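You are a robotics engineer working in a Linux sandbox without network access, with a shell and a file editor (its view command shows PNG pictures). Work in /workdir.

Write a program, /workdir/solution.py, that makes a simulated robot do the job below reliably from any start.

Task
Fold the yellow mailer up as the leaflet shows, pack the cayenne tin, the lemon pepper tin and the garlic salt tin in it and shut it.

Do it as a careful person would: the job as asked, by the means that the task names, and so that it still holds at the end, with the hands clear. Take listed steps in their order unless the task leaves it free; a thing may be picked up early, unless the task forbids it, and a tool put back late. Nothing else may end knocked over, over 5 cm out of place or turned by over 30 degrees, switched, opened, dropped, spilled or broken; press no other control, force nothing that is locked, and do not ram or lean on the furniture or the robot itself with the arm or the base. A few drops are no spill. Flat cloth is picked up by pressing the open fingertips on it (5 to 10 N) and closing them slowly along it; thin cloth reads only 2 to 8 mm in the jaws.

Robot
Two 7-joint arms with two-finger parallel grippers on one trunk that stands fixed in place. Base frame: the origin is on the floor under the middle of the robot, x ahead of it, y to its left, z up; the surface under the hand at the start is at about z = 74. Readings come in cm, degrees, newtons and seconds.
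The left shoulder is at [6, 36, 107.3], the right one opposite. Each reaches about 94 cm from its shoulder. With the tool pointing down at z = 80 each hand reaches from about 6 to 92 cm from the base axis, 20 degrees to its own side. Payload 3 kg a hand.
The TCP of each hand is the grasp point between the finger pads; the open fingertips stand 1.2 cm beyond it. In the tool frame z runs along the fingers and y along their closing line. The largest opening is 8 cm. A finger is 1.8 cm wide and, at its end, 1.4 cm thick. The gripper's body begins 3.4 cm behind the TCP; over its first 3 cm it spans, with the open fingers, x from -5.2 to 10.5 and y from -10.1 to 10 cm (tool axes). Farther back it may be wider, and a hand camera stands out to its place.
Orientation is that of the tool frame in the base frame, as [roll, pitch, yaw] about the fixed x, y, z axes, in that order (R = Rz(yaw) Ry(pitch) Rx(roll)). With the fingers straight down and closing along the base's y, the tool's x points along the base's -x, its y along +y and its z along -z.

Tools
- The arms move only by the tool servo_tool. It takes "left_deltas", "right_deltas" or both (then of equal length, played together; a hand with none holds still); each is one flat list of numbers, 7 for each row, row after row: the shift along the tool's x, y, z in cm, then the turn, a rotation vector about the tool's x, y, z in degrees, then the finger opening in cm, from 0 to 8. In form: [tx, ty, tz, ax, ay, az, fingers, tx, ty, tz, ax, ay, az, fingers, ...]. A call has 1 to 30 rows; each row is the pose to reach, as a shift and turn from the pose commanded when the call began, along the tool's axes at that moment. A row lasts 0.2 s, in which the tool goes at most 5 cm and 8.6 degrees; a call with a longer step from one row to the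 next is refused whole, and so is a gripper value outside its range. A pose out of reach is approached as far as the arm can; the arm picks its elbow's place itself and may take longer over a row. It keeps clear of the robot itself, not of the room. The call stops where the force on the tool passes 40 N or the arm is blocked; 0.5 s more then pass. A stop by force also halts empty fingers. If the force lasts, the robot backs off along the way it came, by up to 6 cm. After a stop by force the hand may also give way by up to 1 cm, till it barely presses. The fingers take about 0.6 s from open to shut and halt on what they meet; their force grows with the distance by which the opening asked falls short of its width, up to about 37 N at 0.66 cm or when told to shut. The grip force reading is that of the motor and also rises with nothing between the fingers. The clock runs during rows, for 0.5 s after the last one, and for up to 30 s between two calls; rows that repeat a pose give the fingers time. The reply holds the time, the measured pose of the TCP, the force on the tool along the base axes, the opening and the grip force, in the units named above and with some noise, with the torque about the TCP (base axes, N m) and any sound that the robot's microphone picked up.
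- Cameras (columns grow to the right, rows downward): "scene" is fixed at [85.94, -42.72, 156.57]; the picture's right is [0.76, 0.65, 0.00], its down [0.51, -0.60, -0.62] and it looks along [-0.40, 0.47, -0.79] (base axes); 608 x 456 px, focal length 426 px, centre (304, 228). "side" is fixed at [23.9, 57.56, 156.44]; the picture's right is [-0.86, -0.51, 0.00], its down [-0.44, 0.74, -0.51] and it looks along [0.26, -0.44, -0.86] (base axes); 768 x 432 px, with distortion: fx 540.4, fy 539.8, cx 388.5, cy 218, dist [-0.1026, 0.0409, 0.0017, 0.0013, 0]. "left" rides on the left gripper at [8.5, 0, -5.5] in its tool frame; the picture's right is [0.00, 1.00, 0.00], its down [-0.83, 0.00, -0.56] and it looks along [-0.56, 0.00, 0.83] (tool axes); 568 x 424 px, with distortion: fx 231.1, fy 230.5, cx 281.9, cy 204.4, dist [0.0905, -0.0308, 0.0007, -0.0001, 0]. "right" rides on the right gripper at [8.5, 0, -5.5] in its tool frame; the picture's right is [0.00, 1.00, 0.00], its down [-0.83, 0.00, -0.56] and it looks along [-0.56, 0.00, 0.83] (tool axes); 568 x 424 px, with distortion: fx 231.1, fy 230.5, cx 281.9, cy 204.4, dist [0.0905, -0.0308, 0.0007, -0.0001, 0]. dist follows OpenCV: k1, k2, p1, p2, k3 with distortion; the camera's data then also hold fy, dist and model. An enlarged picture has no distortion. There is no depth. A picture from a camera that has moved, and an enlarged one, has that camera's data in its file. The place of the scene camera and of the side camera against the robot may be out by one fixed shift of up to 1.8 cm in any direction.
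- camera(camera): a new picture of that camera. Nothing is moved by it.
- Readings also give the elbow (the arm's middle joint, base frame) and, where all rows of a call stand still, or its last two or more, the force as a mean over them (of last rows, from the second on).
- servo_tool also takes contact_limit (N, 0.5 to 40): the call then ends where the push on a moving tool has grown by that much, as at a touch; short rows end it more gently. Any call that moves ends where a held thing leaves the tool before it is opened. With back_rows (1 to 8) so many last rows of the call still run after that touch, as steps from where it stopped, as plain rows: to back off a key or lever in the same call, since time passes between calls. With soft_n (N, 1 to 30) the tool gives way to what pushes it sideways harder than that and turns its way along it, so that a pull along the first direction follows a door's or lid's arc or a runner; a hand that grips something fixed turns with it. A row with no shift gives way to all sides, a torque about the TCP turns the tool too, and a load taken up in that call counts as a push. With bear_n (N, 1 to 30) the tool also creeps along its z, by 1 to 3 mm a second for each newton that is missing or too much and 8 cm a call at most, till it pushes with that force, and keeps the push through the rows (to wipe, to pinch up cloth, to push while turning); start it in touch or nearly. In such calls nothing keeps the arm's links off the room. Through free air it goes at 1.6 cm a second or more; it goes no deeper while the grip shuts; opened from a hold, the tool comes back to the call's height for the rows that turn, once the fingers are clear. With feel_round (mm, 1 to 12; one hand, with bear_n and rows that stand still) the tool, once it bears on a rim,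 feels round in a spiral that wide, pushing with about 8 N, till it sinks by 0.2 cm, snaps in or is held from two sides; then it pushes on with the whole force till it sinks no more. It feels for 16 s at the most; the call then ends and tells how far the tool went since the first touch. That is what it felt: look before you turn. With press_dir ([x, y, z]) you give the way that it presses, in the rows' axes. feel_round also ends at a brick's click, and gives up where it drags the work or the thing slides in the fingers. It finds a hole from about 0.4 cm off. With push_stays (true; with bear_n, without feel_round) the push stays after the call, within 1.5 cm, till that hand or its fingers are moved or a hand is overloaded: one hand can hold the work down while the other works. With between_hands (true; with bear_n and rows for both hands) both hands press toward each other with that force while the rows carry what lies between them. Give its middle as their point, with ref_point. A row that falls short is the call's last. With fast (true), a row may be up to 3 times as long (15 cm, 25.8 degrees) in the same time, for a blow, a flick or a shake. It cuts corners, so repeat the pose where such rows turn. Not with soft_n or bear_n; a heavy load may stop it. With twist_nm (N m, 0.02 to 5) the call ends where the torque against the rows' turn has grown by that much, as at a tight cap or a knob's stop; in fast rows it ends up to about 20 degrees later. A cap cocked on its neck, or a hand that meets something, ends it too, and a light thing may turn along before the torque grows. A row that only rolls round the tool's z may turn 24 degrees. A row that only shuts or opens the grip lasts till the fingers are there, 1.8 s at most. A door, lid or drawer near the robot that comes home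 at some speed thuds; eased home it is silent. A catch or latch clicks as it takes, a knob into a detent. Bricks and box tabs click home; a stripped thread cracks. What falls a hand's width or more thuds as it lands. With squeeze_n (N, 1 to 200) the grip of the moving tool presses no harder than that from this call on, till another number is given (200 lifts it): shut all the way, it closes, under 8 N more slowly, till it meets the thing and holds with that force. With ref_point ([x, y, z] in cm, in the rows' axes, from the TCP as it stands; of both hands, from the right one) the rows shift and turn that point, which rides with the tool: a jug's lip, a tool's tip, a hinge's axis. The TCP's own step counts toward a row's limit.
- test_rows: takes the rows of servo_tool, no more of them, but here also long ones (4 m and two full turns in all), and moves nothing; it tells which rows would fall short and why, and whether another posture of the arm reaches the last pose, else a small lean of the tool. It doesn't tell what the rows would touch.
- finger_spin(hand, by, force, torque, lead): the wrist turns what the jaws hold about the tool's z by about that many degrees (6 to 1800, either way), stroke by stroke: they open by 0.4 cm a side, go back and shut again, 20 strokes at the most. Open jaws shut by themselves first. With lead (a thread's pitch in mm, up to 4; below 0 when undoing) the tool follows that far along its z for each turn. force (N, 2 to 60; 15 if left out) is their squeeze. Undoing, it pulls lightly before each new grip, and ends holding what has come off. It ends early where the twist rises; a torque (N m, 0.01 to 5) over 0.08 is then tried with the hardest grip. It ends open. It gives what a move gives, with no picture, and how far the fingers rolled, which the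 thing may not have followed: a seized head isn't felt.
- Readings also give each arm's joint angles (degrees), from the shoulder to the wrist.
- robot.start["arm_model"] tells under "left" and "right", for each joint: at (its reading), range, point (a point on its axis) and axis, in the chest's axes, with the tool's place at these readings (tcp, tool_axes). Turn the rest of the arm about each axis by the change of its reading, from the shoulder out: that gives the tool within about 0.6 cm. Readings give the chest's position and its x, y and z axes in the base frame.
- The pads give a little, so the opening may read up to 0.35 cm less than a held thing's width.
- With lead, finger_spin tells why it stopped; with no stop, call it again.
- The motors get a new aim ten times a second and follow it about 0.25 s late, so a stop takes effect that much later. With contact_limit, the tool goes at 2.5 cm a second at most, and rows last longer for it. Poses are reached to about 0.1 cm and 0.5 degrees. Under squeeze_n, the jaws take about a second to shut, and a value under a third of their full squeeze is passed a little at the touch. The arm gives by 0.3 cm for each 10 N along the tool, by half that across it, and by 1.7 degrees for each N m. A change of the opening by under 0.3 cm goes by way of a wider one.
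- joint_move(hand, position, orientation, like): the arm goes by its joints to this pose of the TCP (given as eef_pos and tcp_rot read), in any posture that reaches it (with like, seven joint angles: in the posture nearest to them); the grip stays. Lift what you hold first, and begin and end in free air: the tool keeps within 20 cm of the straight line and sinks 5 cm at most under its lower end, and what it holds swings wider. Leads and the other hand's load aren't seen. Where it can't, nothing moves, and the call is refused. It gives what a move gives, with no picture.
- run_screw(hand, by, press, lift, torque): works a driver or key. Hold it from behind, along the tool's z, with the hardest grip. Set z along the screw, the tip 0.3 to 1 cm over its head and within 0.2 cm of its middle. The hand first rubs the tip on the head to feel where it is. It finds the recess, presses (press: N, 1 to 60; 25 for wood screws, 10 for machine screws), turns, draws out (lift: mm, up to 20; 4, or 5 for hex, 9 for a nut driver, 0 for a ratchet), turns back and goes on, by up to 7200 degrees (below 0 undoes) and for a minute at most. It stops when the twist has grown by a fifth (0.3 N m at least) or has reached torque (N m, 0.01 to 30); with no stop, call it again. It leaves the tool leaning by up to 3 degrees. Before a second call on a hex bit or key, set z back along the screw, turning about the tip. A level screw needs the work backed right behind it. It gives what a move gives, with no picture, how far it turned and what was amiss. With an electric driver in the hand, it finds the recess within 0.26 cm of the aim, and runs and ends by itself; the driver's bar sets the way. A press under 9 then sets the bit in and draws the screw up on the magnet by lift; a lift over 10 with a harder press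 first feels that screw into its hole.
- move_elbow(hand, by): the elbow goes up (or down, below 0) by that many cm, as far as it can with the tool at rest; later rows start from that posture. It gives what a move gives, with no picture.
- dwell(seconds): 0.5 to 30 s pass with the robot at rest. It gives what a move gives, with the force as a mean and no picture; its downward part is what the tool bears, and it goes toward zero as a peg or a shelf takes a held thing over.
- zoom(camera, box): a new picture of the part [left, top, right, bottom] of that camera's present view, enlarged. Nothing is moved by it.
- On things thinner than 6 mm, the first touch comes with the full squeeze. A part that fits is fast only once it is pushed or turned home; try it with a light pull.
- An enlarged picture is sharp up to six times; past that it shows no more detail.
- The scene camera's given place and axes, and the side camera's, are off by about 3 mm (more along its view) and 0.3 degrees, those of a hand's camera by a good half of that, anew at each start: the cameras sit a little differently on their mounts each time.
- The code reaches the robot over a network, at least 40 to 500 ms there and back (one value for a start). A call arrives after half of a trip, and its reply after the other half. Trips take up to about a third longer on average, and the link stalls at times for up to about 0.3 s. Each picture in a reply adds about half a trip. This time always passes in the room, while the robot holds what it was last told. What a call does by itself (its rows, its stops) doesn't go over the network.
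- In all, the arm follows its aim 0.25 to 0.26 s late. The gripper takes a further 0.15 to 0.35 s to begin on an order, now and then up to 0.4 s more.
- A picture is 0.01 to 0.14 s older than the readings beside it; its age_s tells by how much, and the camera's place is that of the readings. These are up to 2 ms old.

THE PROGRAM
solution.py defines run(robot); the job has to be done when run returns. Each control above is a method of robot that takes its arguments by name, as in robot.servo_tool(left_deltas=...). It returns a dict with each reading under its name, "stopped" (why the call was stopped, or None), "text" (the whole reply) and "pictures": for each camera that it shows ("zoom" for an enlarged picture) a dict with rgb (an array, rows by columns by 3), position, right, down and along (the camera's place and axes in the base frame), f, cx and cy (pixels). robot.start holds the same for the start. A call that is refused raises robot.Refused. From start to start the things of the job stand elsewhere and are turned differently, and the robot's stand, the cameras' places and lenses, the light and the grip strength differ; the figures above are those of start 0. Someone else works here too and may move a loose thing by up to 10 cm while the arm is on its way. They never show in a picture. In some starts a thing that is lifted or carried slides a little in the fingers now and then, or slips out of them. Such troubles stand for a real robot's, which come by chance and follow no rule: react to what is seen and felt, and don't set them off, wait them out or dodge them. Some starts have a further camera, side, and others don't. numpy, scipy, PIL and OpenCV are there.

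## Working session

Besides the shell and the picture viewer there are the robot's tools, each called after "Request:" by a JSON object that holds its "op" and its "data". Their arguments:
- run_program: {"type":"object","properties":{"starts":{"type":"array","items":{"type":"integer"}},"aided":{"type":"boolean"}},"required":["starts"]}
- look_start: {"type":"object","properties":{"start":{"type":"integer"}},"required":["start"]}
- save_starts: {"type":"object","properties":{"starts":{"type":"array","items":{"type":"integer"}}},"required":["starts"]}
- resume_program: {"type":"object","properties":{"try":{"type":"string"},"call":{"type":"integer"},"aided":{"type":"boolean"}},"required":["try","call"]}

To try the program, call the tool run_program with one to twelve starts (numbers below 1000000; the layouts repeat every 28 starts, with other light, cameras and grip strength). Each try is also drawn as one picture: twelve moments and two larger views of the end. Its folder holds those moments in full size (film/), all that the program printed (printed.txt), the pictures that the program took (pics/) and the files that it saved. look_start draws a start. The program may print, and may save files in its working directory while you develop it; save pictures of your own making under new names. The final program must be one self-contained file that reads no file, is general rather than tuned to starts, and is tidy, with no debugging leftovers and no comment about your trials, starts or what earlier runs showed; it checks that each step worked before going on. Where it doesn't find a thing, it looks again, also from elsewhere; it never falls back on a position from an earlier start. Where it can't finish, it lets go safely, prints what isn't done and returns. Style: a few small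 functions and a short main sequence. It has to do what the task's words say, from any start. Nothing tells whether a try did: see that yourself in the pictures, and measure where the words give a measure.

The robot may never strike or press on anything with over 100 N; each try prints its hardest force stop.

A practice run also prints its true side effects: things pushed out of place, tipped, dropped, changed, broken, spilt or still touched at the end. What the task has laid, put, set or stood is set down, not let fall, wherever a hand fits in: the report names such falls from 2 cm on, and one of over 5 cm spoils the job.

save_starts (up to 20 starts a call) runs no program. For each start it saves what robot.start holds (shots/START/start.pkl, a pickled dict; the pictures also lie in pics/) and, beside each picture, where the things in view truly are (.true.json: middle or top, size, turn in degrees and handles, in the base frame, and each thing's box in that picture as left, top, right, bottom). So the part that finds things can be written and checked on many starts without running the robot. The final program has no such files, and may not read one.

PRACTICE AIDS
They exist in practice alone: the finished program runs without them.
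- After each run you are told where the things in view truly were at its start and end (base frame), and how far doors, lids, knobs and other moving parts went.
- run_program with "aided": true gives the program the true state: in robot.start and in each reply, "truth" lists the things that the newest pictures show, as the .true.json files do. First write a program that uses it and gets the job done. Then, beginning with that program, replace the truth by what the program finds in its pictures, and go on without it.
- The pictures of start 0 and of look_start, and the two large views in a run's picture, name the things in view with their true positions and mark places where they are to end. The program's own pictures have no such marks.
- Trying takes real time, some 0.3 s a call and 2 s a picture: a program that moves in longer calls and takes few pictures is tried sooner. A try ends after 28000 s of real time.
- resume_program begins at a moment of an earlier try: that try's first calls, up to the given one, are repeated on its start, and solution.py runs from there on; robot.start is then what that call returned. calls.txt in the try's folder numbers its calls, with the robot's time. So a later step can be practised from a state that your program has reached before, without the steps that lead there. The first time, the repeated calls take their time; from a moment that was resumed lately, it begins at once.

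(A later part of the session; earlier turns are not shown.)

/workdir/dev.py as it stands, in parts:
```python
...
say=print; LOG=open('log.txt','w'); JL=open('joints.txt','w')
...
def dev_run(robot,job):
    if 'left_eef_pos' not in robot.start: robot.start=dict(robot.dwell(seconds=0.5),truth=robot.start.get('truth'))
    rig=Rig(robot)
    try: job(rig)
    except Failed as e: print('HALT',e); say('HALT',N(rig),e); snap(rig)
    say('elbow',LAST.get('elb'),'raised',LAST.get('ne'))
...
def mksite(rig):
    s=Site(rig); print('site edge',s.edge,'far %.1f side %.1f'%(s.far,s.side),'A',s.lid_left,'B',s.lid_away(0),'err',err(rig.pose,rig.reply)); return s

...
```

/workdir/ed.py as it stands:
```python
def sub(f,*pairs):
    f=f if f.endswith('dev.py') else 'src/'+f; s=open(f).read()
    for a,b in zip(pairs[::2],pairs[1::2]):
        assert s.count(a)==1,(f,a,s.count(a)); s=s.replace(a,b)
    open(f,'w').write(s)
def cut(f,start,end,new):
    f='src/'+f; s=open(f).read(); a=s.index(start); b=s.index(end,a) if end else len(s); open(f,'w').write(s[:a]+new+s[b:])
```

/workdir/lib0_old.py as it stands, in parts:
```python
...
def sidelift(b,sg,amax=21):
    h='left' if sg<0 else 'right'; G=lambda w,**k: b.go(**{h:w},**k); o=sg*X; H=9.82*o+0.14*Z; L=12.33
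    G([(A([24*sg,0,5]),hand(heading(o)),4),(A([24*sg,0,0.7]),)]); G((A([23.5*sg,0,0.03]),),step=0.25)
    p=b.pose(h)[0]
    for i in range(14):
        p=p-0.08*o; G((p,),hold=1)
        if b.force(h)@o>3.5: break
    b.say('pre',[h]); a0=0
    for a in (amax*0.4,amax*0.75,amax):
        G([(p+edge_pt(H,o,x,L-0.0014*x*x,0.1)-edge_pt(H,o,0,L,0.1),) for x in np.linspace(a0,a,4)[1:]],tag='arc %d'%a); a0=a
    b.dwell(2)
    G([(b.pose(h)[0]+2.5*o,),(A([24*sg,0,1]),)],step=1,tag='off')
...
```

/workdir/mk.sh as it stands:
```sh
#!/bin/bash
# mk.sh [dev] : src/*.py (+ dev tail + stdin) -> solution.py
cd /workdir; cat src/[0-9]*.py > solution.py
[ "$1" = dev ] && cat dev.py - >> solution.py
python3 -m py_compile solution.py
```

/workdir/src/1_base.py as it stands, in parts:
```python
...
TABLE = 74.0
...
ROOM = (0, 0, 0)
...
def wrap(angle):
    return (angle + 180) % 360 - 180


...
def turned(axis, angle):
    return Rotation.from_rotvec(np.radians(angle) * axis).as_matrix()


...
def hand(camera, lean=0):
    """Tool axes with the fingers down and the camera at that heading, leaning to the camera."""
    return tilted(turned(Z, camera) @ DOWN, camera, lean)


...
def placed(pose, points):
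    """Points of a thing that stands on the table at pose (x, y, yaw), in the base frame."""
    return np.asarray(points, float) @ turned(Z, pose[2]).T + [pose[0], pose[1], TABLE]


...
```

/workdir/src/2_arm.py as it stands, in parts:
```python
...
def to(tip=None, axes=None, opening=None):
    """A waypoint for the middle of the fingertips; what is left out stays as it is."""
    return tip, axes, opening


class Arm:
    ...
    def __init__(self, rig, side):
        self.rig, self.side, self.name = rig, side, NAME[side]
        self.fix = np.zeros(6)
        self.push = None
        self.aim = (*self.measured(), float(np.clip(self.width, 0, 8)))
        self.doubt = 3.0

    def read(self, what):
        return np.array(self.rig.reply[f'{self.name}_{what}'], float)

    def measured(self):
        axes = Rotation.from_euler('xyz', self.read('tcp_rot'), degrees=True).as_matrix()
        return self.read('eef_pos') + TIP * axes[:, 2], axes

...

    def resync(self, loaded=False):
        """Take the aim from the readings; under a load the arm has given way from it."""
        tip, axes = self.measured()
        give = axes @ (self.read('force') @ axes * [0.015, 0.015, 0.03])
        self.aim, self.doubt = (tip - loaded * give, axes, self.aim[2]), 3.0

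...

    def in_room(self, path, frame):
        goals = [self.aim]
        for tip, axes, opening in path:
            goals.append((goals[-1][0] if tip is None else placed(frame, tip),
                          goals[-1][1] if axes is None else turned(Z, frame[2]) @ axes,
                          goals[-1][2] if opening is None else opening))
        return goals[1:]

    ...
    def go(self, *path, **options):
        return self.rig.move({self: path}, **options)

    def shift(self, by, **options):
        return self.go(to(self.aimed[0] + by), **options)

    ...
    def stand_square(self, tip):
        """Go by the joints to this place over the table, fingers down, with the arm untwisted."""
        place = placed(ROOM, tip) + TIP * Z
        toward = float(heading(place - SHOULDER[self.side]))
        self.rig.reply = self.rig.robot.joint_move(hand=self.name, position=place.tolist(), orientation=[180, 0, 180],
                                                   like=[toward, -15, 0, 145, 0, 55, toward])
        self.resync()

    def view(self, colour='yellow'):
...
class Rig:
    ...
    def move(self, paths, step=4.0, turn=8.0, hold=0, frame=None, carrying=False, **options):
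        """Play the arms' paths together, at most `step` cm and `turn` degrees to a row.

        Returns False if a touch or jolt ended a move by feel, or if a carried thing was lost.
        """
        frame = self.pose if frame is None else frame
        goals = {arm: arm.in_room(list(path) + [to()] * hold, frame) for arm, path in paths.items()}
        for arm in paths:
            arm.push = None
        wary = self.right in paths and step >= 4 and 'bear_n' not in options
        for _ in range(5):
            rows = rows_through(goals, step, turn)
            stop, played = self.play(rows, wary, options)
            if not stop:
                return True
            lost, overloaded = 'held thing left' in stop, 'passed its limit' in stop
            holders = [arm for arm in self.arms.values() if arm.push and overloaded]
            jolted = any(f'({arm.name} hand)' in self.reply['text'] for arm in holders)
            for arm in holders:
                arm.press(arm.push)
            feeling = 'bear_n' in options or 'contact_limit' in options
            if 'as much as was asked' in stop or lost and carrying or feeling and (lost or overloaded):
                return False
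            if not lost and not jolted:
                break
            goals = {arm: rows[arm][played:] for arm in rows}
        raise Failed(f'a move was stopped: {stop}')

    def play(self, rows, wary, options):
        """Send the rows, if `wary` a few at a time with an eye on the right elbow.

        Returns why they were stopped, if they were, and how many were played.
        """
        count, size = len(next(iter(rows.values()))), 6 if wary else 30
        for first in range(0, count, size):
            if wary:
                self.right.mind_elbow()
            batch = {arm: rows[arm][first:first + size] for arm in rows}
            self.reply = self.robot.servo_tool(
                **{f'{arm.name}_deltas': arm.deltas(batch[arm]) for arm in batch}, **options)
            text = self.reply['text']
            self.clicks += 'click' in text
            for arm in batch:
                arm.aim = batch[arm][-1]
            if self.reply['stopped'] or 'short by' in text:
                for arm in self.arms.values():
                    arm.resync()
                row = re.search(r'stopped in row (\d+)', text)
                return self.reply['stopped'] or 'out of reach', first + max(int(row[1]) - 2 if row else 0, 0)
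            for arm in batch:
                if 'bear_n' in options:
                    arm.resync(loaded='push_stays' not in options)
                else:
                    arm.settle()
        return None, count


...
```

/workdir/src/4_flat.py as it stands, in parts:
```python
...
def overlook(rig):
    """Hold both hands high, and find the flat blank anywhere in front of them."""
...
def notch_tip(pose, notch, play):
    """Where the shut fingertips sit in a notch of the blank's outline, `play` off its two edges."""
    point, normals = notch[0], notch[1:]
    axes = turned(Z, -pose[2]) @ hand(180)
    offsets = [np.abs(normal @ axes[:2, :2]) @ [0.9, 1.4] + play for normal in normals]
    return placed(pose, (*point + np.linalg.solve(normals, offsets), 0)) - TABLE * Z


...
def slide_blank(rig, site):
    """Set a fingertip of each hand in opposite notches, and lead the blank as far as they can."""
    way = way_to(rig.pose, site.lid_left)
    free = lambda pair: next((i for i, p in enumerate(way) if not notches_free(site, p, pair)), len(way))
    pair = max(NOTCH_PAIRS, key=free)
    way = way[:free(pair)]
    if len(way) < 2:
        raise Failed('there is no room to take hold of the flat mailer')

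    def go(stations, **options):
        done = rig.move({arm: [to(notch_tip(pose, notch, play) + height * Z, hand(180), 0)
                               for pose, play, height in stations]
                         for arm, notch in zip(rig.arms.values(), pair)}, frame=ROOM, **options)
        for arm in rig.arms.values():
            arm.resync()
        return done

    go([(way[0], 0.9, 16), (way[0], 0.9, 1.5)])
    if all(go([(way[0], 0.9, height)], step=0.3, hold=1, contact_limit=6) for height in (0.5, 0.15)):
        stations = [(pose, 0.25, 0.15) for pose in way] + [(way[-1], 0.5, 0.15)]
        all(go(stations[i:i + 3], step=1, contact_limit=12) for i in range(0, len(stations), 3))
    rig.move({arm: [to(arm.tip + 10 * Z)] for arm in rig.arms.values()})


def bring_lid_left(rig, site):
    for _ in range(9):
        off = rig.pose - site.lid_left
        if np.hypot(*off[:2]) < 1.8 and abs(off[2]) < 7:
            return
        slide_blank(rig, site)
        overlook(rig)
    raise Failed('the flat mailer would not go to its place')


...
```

Request:
{"op": "run_program", "data": {"starts": [40]}}

```text
start 40: the program ran to its end; ended at 33 s after 24 calls; force stops 0; side effects: none; picture: runs/091_start40/film.png
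truly, at the start (base frame, cm): yellow mailer middle [50.3, 18.9, 74.1], turned -89.0 degrees; cayenne tin middle [80.7, -22.1, 75.6], turned 90.0 degrees; yellow mailer inside top [50.7, 18.9, 74.3], turned -89.0 degrees; lemon pepper tin middle [72.2, -21.7, 75.6], turned 85.0 degrees; garlic salt tin middle [63.7, -21.2, 75.6], turned 91.0 degrees; yellow mailer front wall middle [42.3, 18.7, 74.1], turned to 0.0 degrees (shut 90.0, open 0.0); yellow mailer left outer wall middle [50.1, 31.7, 74.1], turned to -0.0 degrees (shut 90.0, open 0.0); yellow mailer left front ear middle [42.2, 30.5, 74.1], turned to -0.0 degrees (shut 90.0, open 0.0); yellow mailer back wall middle [58.5, 19.0, 74.1], turned to -0.0 degrees (shut 90.0, open 0.0); yellow mailer left wall top middle [50.1, 35.0, 74.1], turned to -0.0 degrees (shut 90.0, open 0.0); yellow mailer left back ear middle [58.1, 30.8, 74.1], turned to 0.0 degrees (shut 90.0, open 0.0); yellow mailer right front ear middle [42.6, 7.0, 74.1], turned to -0.0 degrees (shut 90.0, open 0.0); yellow mailer right outer wall middle [50.6, 6.1, 74.1], turned to -0.0 degrees (shut 90.0, open 0.0); yellow mailer left inner wall middle [50.0, 38.2, 74.1], turned to -0.0 degrees (shut 90.0, open 0.0); yellow mailer right back ear middle [58.5, 7.3, 74.1], turned to 0.0 degrees (shut 90.0, open 0.0); yellow mailer lid middle [66.4, 19.2, 74.1], turned to -0.0 degrees (shut 90.0, open 0.0)
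truly, at the end (base frame, cm): yellow mailer middle [50.3, 18.9, 74.1], turned -89.0 degrees; cayenne tin middle [80.7, -22.1, 75.6], turned 90.0 degrees; yellow mailer inside top [50.7, 18.9, 74.3], turned -89.0 degrees; lemon pepper tin middle [72.2, -21.7, 75.6], turned 85.0 degrees; garlic salt tin middle [63.7, -21.2, 75.6], turned 91.0 degrees; yellow mailer left wall top middle [50.1, 35.0, 74.1], turned to -0.0 degrees (shut 90.0, open 0.0); yellow mailer right wall top middle [50.6, 2.8, 74.1], turned to -0.0 degrees (shut 90.0, open 0.0); yellow mailer left inner wall middle [50.0, 38.2, 74.1], turned to -0.0 degrees (shut 90.0, open 0.0); yellow mailer left outer wall middle [50.1, 31.7, 74.1], turned to -0.0 degrees (shut 90.0, open 0.0); yellow mailer right outer wall middle [50.6, 6.1, 74.1], turned to -0.0 degrees (shut 90.0, open 0.0); yellow mailer right inner wall middle [50.7, -0.4, 74.1], turned to -0.0 degrees (shut 90.0, open 0.0); yellow mailer right back ear middle [58.5, 7.3, 74.1], turned to 0.0 degrees (shut 90.0, open 0.0); yellow mailer left back ear middle [58.1, 30.8, 74.1], turned to 0.0 degrees (shut 90.0, open 0.0); yellow mailer left front ear middle [42.2, 30.5, 74.1], turned to -0.0 degrees (shut 90.0, open 0.0); yellow mailer right front ear middle [42.6, 7.0, 74.1], turned to -0.0 degrees (shut 90.0, open 0.0); yellow mailer right lid wing middle [66.6, 8.3, 74.1], turned to 0.0 degrees (shut 90.0, open 0.0)
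truly, parts that move: yellow mailer front wall turns from 90 (shut) to 0 (open) degrees: 0 at the start, 0 to 0 on the way, 0 at the end; yellow mailer left outer wall turns from 90 (shut) to 0 (open) degrees: -0 at the start, -0 to -0 on the way, -0 at the end; yellow mailer left front ear turns from 90 (shut) to 0 (open) degrees: -0 at the start, -0 to -0 on the way, -0 at the end; yellow mailer back wall turns from 90 (shut) to 0 (open) degrees: -0 at the start, -0 to -0 on the way, -0 at the end; yellow mailer left wall top turns from 90 (shut) to 0 (open) degrees: -0 at the start, -0 to -0 on the way, -0 at the end; yellow mailer left back ear turns from 90 (shut) to 0 (open) degrees: 0 at the start, 0 to 0 on the way, 0 at the end; yellow mailer right front ear turns from 90 (shut) to 0 (open) degrees: -0 at the start, -0 to -0 on the way, -0 at the end; yellow mailer right outer wall turns from 90 (shut) to 0 (open) degrees: -0 at the start, -0 to -0 on the way, -0 at the end
4 l [-0.02  0.13 -0.15] 0.20 r [-0.05 -0.15 -0.09] 0.14 | l [-0.01  0.14 -0.16] 0.20 r [-0.03 -0.16 -0.09] 0.14
4 l [ 0.   -0.09  0.17] 0.14 r [-0.02 -0.08 -0.14] 0.14 | l [ 0.01 -0.06  0.14] 0.20 r [-0.03 -0.14 -0.21] 0.14
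4 l [ 0.24 -0.08 -0.03] 0.14 r [ 0.14 -0.28 -0.07] 0.14 | l [ 0.24 -0.05 -0.06] 0.20 r [ 0.03 -0.32 -0.1 ] 0.14
0.3 l [ 0.11 -0.02 -0.03] 0.10 r [ 0.09  0.01 -0.02] 0.10 | l [ 0.11 -0.02 -0.03] 0.20 r [ 0.08  0.   -0.02] 0.14
1 l [-0.22  0.01 -0.08] 0.10 r [ 0.09 -0.05  0.03] 0.14 | l [-0.23  0.01 -0.05] 0.20 r [ 0.1  -0.04  0.02] 0.10
4 l [-0.06  0.09 -0.12] 0.20 r [ 0.12 -0.06 -0.22] 0.14 | l [-0.06  0.1  -0.13] 0.20 r [ 0.12 -0.07 -0.23] 0.14
2 l [0.02 0.1  0.08] 0.22 r [ 0.02  0.1  -0.1 ] 0.14 | l [0.01 0.08 0.05] 0.20 r [ 0.02  0.06 -0.11] 0.14
4 l [-0.    0.01  0.12] 0.41 r [-0.08 -0.06 -0.11] 0.10 | l [-0.01 -0.03  0.14] 0.30 r [-0.03 -0.08 -0.12] 0.14
4 l [0.1  0.01 0.11] 0.30 r [0.18 0.06 0.22] 0.22 | l [0.09 0.06 0.09] 0.24 r [0.16 0.07 0.2 ] 0.30
0.5 l [ 0.   -0.08  0.09] 0.24 r [-0.02  0.07  0.15] 0.24 | l [ 0.02 -0.04  0.09] 0.24 r [-0.01  0.08  0.13] 0.30
elbow (-35.37, 'dev_run') raised 1
```

```bash
cd /workdir; grep -l -i 'def drag\|def spin\|def slide\|def turn' runs/*/solution.py | tr '\n' ' '; echo; for r in runs/00[1-9]*; do echo "== $r"; grep -c . $r/printed.txt; grep -n 'bear_n\|bear=' $r/solution.py | tail -3 | cut -c1-190; done; ls *.md *.txt 2>/dev/null
```

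```text
runs/025_start5/solution.py runs/026_start5/solution.py runs/027_start25/solution.py runs/028_start27/solution.py runs/029_start7/solution.py runs/030_start24/solution.py runs/031_start24/solution.py runs/032_start24/solution.py runs/033_start25/solution.py runs/034_start14/solution.py runs/035_start14/solution.py runs/036_start14/solution.py runs/037_start14/solution.py runs/038_start14/solution.py runs/039_start14/solution.py runs/040_start14/solution.py runs/041_start14/solution.py runs/042_start14/solution.py runs/043_start14/solution.py runs/044_start14/solution.py runs/045_start14/solution.py runs/046_start14/solution.py runs/047_start14/solution.py runs/048_start14/solution.py runs/049_start14/solution.py runs/050_start14/solution.py runs/051_start14/solution.py runs/052_start14/solution.py runs/053_start14/solution.py runs/054_start14/solution.py runs/055_start14/solution.py runs/056_start14/solution.py runs/057_start14/solution.py runs/058_start14/solution.py runs/059_start14/solution.py runs/060_start14/solution.py runs/061_start14/solution.py runs/062_start14/solution.py runs/063_start14/solution.py runs/064_start14/solution.py runs/065_start14/solution.py runs/066_start14/solution.py runs/067_start14/solution.py runs/068_start14/solution.py runs/069_start14/solution.py runs/070_start14/solution.py runs/071_start14/solution.py runs/072_start14/solution.py runs/073_start14/solution.py runs/074_start14/solution.py runs/075_start14/solution.py runs/076_start14/solution.py runs/077_start14/solution.py runs/078_start14/solution.py runs/079_start14/solution.py runs/080_start14/solution.py runs/081_start14/solution.py runs/082_start5/solution.py runs/083_start8/solution.py runs/084_start8/solution.py runs/085_start8/solution.py runs/086_start2/solution.py runs/086_start8/solution.py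 runs/087_start2/solution.py runs/088_start2/solution.py runs/089_start28/solution.py runs/089_start30/solution.py runs/089_start33/solution.py runs/089_start35/solution.py runs/089_start36/solution.py runs/089_start40/solution.py runs/089_start41/solution.py runs/089_start47/solution.py runs/089_start48/solution.py runs/089_start50/solution.py runs/090_start28/solution.py runs/090_start36/solution.py runs/090_start40/solution.py runs/090_start41/solution.py runs/090_start50/solution.py runs/091_start40/solution.py 
== runs/003_start9
22
== runs/004_start12
19
== runs/005_start12
32
55:            if s.last['stopped'] or 'bear_n' in kw or 'soft_n' in kw:
== runs/006_start12
21
56:            if s.last['stopped'] or 'bear_n' in kw or 'soft_n' in kw:
== runs/007_start12
24
56:            if s.last['stopped'] or 'bear_n' in kw or 'soft_n' in kw:
85:    b.go(left=((-2,-4,0.8),),hold=6,bear_n=20,push_stays=True,tag='press')
== runs/008_start12
20
56:            if s.last['stopped'] or 'bear_n' in kw or 'soft_n' in kw:
== runs/009_start12
24
56:            if s.last['stopped'] or 'bear_n' in kw or 'soft_n' in kw:
full.txt
```

```bash
cd /workdir; for r in runs/02[0-9]*; do echo "== $r"; sed -n '/^def run/,$p' $r/solution.py | grep -i -c 'drag\|bear' ; done | paste - - ; grep -n -i 'drag' runs/0[0-3]*/solution.py | cut -c1-160 | head -8; grep -n 'def slide\|def spin\|def turn\|def drag' runs/025*/solution.py; sed -n '/^def run/,$p' runs/024*/solution.py | cut -c1-220 | head -30; cut -c1-200 runs/024*/printed.txt | head -24
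```

```text
== runs/020_start14	0
== runs/021_start14	0
== runs/022_start14	0
== runs/023_start5	0
== runs/024_start5	0
== runs/025_start5	0
== runs/026_start5	0
== runs/027_start25	0
== runs/028_start27	0
== runs/029_start7	0
runs/014_start14/solution.py:108:    b.go(left=((0,2,0),R),step=1.5,turn=4,hold=2,tag='drag')
41:    def turn(s,h,R0,R1,t1):
def run(robot):
    b=Bot(robot); b.frame(*truth_pose(robot.start)); b.verbose=True
    RR=hand(-90); RL=hand(90); H=vz(-5.15,0.14); o=-Y; L=5.9; u=A([3,0,0]); H=H+u
    b.go(left=((3,12,12),RL,6),right=((3,-13,12),RR,0),tag='above')
    b.go(left=((3,13,1),),right=((3,-12.4,1),))
    b.snap(cam='side',at=(0,3,5),half=28)
    b.go(left=((3,13,-0.3),),right=((3,-12.4,-0.1),),step=0.3,tag='press')
    G=lambda w,**k: b.go(right=w,**k)
    G((H+(L+0.65)*o-0.24*Z,),step=0.2,hold=2,tag='push')
    for aa in ((3,7,12),(17,22,27),(32,37,42),(47,52,57),(62,67,72,77,82)):
        G([(edge_pt(H,o,a,L-0.25+0.3*np.clip((a-30)/45,0,1),0.1),) for a in aa],step=0.6,tag='stroke')
    G((b.pose('right')[0]-1.3*Z,),step=0.5,tag='slide')
    r=4.5
    for a in (100,120,140,150): G([poke(H,o,x,r,RR) for x in (a-10,a)],step=0.8,hold=3,tag='poke')
    b.dwell(6)
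    G([poke(H,o,a,r,RR) for a in range(140,79,-10)]+[(H+4*o+4*Z,),(H+5*o+8*Z,)],step=1,tag='back')
    for a in (80,70,60,45):
        c,s=cs(a); 
        G([(H-3*o+8*Z,),(H-2*o+4.5*Z,),(H+(5.9*c-1.04)*o+(5.9*s-1.5)*Z if a<0 else H+(4.5*c-1.04/s)*o+4.5*s*Z,)],step=1,hold=3,tag='push back %d'%a)
        G([(H-2*o+4.5*Z,)],step=1,hold=3,tag='   released')
[1] above L[ 3.03 12.06 11.96] F[0.3 1.2 0.7] R[  2.9  -12.99  12.01] M43.6,19.5,-26.0
   [3]  M43.6,19.5,-26.0
[4] press L[ 3.03 13.06  0.3 ] d[0.03 0.06 0.6 ] F[-3.4  0.2 13.8] R[  3.05 -12.51   0.02] d[ 0.05 -0.11  0.12] F[0.4 0.2 2.1] M43.6,19.5,-26.0
[5] push R[  3.07 -12.22   0.05] right joints allow a turn about the tool's z of: [170.0, -240.0] stopped in row 3 (right hand): the force on the tool passed its limit at 40 N (the readings are from a
[6] stroke R[  3.1  -11.6    1.06] M43.7,19.7,-26.1
[7] stroke R[  3.04 -11.18   2.51] M43.7,19.7,-26.1
[8] stroke R[  3.08 -10.37   3.81] M43.7,19.7,-26.1
[9] stroke R[ 2.97 -9.31  4.89] M43.7,19.7,-26.1
[10] stroke R[ 2.93 -7.    5.89] M43.7,19.7,-26.1
[11] slide R[ 2.98 -7.03  4.57] M43.7,19.7,-26.1
[12] poke R[ 3.04 -5.42  4.61] M43.7,19.7,-26.1
[13] poke R[ 2.98 -4.52  4.31] right hand out of reach, approached as far as the arm can: row 2 (row 2: the arm would meet the other arm; short by 0.7 cm and 0.0 degrees) right joints allow a turn abo
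[14] poke R[ 2.98 -4.52  4.33] right hand out of reach, approached as far as the arm can: row 1 (row 1: the arm would meet the other arm; short by 0.7 cm and 0.0 degrees) right joints allow a turn abo
[15] poke R[ 2.98 -4.52  4.32] right hand out of reach, approached as far as the arm can: row 1 (row 1: the arm would meet the other arm; short by 0.7 cm and 0.0 degrees) right joints allow a turn abo
[16] dwell L[ 3.04 13.07  0.32] F[-1.9 -0.2  0.5] R[ 2.98 -4.52  4.32] M43.7,19.7,-26.1
[17] back R[ 2.98 -4.52  4.32] right hand out of reach, approached as far as the arm can: row 1 (row 1: the arm would meet the other arm; short by 0.7 cm and 0.0 degrees) right joints allow a turn abo
[18] push back 80 R[ 3.02 -4.5   4.47] right hand out of reach, approached as far as the arm can: row 1 (row 1: the arm would meet the other arm; short by 0.8 cm and 0.0 degrees) right joints allow a 
[19]    released R[ 3.02 -4.52  4.45] right hand out of reach, approached as far as the arm can: row 1 (row 1: the arm would meet the other arm; short by 0.7 cm and 0.0 degrees) right joints allow a t
[20] push back 70 R[ 3.01 -4.51  4.45] right hand out of reach, approached as far as the arm can: row 1 (row 1: the arm would meet the other arm; short by 0.9 cm and 0.0 degrees) right joints allow a 
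[21]    released R[ 3.01 -4.51  4.46] right hand out of reach, approached as far as the arm can: row 1 (row 1: the arm would meet the other arm; short by 0.7 cm and 0.0 degrees) right joints allow a t
[22] push back 60 R[ 3.01 -4.51  4.45] right hand out of reach, approached as far as the arm can: row 1 (row 1: the arm would meet the other arm; short by 0.9 cm and 0.0 degrees) right joints allow a 
[23]    released R[ 3.01 -4.51  4.45] right hand out of reach, approached as far as the arm can: row 1 (row 1: the arm would meet the other arm; short by 0.7 cm and 0.0 degrees) right joints allow a t
[24] push back 45 R[ 3.01 -4.51  4.45] right hand out of reach, approached as far as the arm can: row 1 (row 1: the arm would meet the other arm; short by 0.9 cm and 0.0 degrees) right joints allow a 
[25]    released R[ 3.01 -4.51  4.45] right hand out of reach, approached as far as the arm can: row 1 (row 1: the arm would meet the other arm; short by 0.7 cm and 0.0 degrees) right joints allow a t
```

```bash
cd /workdir; ./mk.sh dev <<'E'
def job(rig):
    site=mksite(rig); arm=rig.left
    for F,step in ((3,1),(6,1),(12,2)):
        overlook(rig); p0=rig.pose; cam=wrap(180-p0[2])
        arm.go(to((0,4,10),hand(cam),8),to((0,4,1))); arm.go(to(),hold=7,bear_n=F); a=arm.force
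        tip,axes=arm.aimed; goal=p0+[0,3,25]; goal[:2]+=placed(p0,tip)[:2]-placed(goal,tip)[:2]+[0,3]
        r=arm.go(*[to(placed(p,tip)-TABLE*Z,turned(Z,p[2])@axes) for p in np.linspace(p0,goal,6)],frame=ROOM,step=step,turn=4*step,bear_n=F); b=arm.force
        arm.shift(10*Z); overlook(rig); say(F,r,a,b,'from',p0,'goal',goal,'got',rig.pose,rig.reply['time'])
def run(robot): dev_run(robot,job)
E
```

```text
(no output)
```

Request:
{"op": "run_program", "data": {"starts": [40], "aided": true}}

```text
start 40: the program ran to its end; ended at 49 s after 30 calls; force stops 1, the hardest at 40 N; side effects: none; picture: runs/092_start40/film.png
truly, at the start (base frame, cm): yellow mailer middle [50.3, 18.9, 74.1], turned -89.0 degrees; cayenne tin middle [80.7, -22.1, 75.6], turned 90.0 degrees; yellow mailer inside top [50.7, 18.9, 74.3], turned -89.0 degrees; lemon pepper tin middle [72.2, -21.7, 75.6], turned 85.0 degrees; garlic salt tin middle [63.7, -21.2, 75.6], turned 91.0 degrees; yellow mailer front wall middle [42.3, 18.7, 74.1], turned to 0.0 degrees (shut 90.0, open 0.0); yellow mailer left outer wall middle [50.1, 31.7, 74.1], turned to -0.0 degrees (shut 90.0, open 0.0); yellow mailer left front ear middle [42.2, 30.5, 74.1], turned to -0.0 degrees (shut 90.0, open 0.0); yellow mailer back wall middle [58.5, 19.0, 74.1], turned to -0.0 degrees (shut 90.0, open 0.0); yellow mailer left wall top middle [50.1, 35.0, 74.1], turned to -0.0 degrees (shut 90.0, open 0.0); yellow mailer left back ear middle [58.1, 30.8, 74.1], turned to 0.0 degrees (shut 90.0, open 0.0); yellow mailer right front ear middle [42.6, 7.0, 74.1], turned to -0.0 degrees (shut 90.0, open 0.0); yellow mailer right outer wall middle [50.6, 6.1, 74.1], turned to -0.0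 degrees (shut 90.0, open 0.0); yellow mailer left inner wall middle [50.0, 38.2, 74.1], turned to -0.0 degrees (shut 90.0, open 0.0); yellow mailer right back ear middle [58.5, 7.3, 74.1], turned to 0.0 degrees (shut 90.0, open 0.0); yellow mailer lid middle [66.4, 19.2, 74.1], turned to -0.0 degrees (shut 90.0, open 0.0)
truly, at the end (base frame, cm): yellow mailer middle [50.2, 20.6, 74.2], turned -86.0 degrees; cayenne tin middle [80.7, -22.1, 75.6], turned 90.0 degrees; yellow mailer inside top [50.6, 20.6, 74.3], turned -86.0 degrees; lemon pepper tin middle [72.2, -21.7, 75.6], turned 85.0 degrees; garlic salt tin middle [63.7, -21.2, 75.6], turned 91.0 degrees; yellow mailer front wall middle [42.1, 19.9, 74.2], turned to 0.0 degrees (shut 90.0, open 0.0); yellow mailer left front ear middle [41.3, 31.6, 74.2], turned to 0.0 degrees (shut 90.0, open 0.0); yellow mailer left outer wall middle [49.2, 33.3, 74.2], turned to 0.1 degrees (shut 90.0, open 0.0); yellow mailer right front ear middle [43.2, 8.2, 74.2], turned to 0.0 degrees (shut 90.0, open 0.0); yellow mailer right inner wall middle [51.7, 1.3, 74.2], turned to -0.0 degrees (shut 90.0, open 0.0); yellow mailer left wall top middle [48.9, 36.6, 74.2], turned to -0.0 degrees (shut 90.0, open 0.0); yellow mailer back wall middle [58.3, 21.2, 74.2], turned to 0.0 degrees (shut 90.0, open 0.0); small teal board middle [72.2, -21.7, 74.4], turned 87.0 degrees; yellow mailer right outer wall middle [51.2, 7.8, 74.2], turned to 0.0 degrees (shut 90.0, open 0.0); yellow mailer left back ear middle [57.2, 32.9, 74.2], turned to 0.1 degrees (shut 90.0, open 0.0); yellow mailer left inner wall middle [48.7, 39.8, 74.2], turned to -0.0 degrees (shut 90.0, open 0.0)
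truly, parts that move: yellow mailer front wall turns from 90 (shut) to 0 (open) degrees: 0 at the start, 0 to 0 on the way, 0 at the end; yellow mailer left outer wall turns from 90 (shut) to 0 (open) degrees: -0 at the start, -0 to 0.1 on the way, 0.1 at the end; yellow mailer left front ear turns from 90 (shut) to 0 (open) degrees: -0 at the start, -0 to -0 on the way, 0 at the end; yellow mailer back wall turns from 90 (shut) to 0 (open) degrees: -0 at the start, -0 to -0 on the way, 0 at the end; yellow mailer left wall top turns from 90 (shut) to 0 (open) degrees: -0 at the start, -0 to -0 on the way, -0 at the end; yellow mailer left back ear turns from 90 (shut) to 0 (open) degrees: 0 at the start, 0 to 0.1 on the way, 0.1 at the end; yellow mailer right front ear turns from 90 (shut) to 0 (open) degrees: -0 at the start, -0 to -0 on the way, 0 at the end; yellow mailer right outer wall turns from 90 (shut) to 0 (open) degrees: -0 at the start, -0 to -0 on the way, 0 at the end
3 True [-1.82 -1.07  4.8 ] [ 0.3  -0.01  2.4 ] from [ 50.45  18.79 -88.91] goal [ 50.82  19.99 -63.91] got [ 50.33  19.5  -88.37] 18.0
6 True [-1.07 -2.27  4.9 ] [1.42 0.56 6.6 ] from [ 50.35  19.54 -88.28] goal [ 50.81  20.97 -63.28] got [ 50.26  20.21 -86.28] 34.0
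12 False [-3.09 -4.2  10.5 ] [ 0.43 -1.03  3.2 ] from [ 50.26  20.03 -86.16] goal [ 50.64  21.36 -61.16] got [ 50.14  20.75 -85.81] 48.4
elbow (-35.84, 'dev_run') raised None
```

```bash
cd /workdir; python3 - <<'E'
from ed import *
cut('2_arm.py','    def resync(self','    def in_room(','''    def resync(self, doubt, loaded=False):
        """Take the aim from the readings; under a load the arm has given way from it."""
        tip, axes = self.measured()
        give = axes @ (self.read('force') @ axes * [0.015, 0.015, 0.03])
        self.aim, self.doubt = (tip - loaded * give, axes, self.aim[2]), doubt

    def settle(self, scatter):
        """In free air, blend the readings into the aim, as far as their scatter and its doubt allow."""
        tip, axes = self.measured()
        if np.linalg.norm(self.read('force')) < 1.5 and tip[2] > TABLE + 0.8:
            share = self.doubt / (self.doubt + scatter)
            self.doubt *= 1 - share
            error = Rotation.from_matrix(axes @ self.aim[1].T).as_rotvec()
            self.aim = (self.aim[0] + share * (tip - self.aim[0]),
                        Rotation.from_rotvec(share * error).as_matrix() @ self.aim[1], self.aim[2])

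''')
sub('2_arm.py','        self.doubt = 3.0\n','        self.doubt = 0.2\n','        self.resync()\n','        self.resync(2)\n',
"        wary = self.right in paths and step >= 4 and 'bear_n' not in options\n",'','self.play(rows, wary, options)','self.play(rows, step, options)',
'''    def play(self, rows, wary, options):
        """Send the rows, if `wary` a few at a time with an eye on the right elbow.

        Returns why they were stopped, if they were, and how many were played.
        """
''','''    def play(self, rows, step, options):
        """Send the rows; the right arm's long ones go a few at a time, with an eye on its elbow.

        Returns why they were stopped, if they were, and how many were played.
        """
        wary = self.right in rows and step >= 4 and 'bear_n' not in options
''','                    arm.resync()\n','                    arm.resync(0.5)\n',"arm.resync(loaded='push","arm.resync(5, loaded='push",'arm.settle()','arm.settle(1 + step)')
cut('4_flat.py','    def go(stations','    rig.move({arm: [to(arm.tip','''    def go(stations, **options):
        return rig.move({arm: [to(notch_tip(pose, notch, play) + height * Z, hand(180), 0)
                               for pose, play, height in stations]
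                         for arm, notch in zip(rig.arms.values(), pair)}, frame=ROOM, **options)

    go([(way[0], 0.9, 16), (way[0], 0.9, 1.5)])
    if go([(way[0], 0.9, 0.17)], step=0.2, hold=1, contact_limit=6):
        go([(pose, 0.25, 0.17) for pose in way] + [(way[-1], 0.5, 0.17)], step=0.6, contact_limit=12)
''')
sub('4_flat.py','range(9)','range(14)')
E
cat src/2_arm.py | sed -n '/^class Rig/,/^def rows_through/p' | head -5; ./mk.sh dev < full.txt
```

```text
class Rig:
    """Both arms, the last readings, and the mailer's pose (x, y, yaw) as last seen."""

    def __init__(self, robot):
        self.robot, self.reply, self.pose = robot, robot.start, vec(*ROOM)
```

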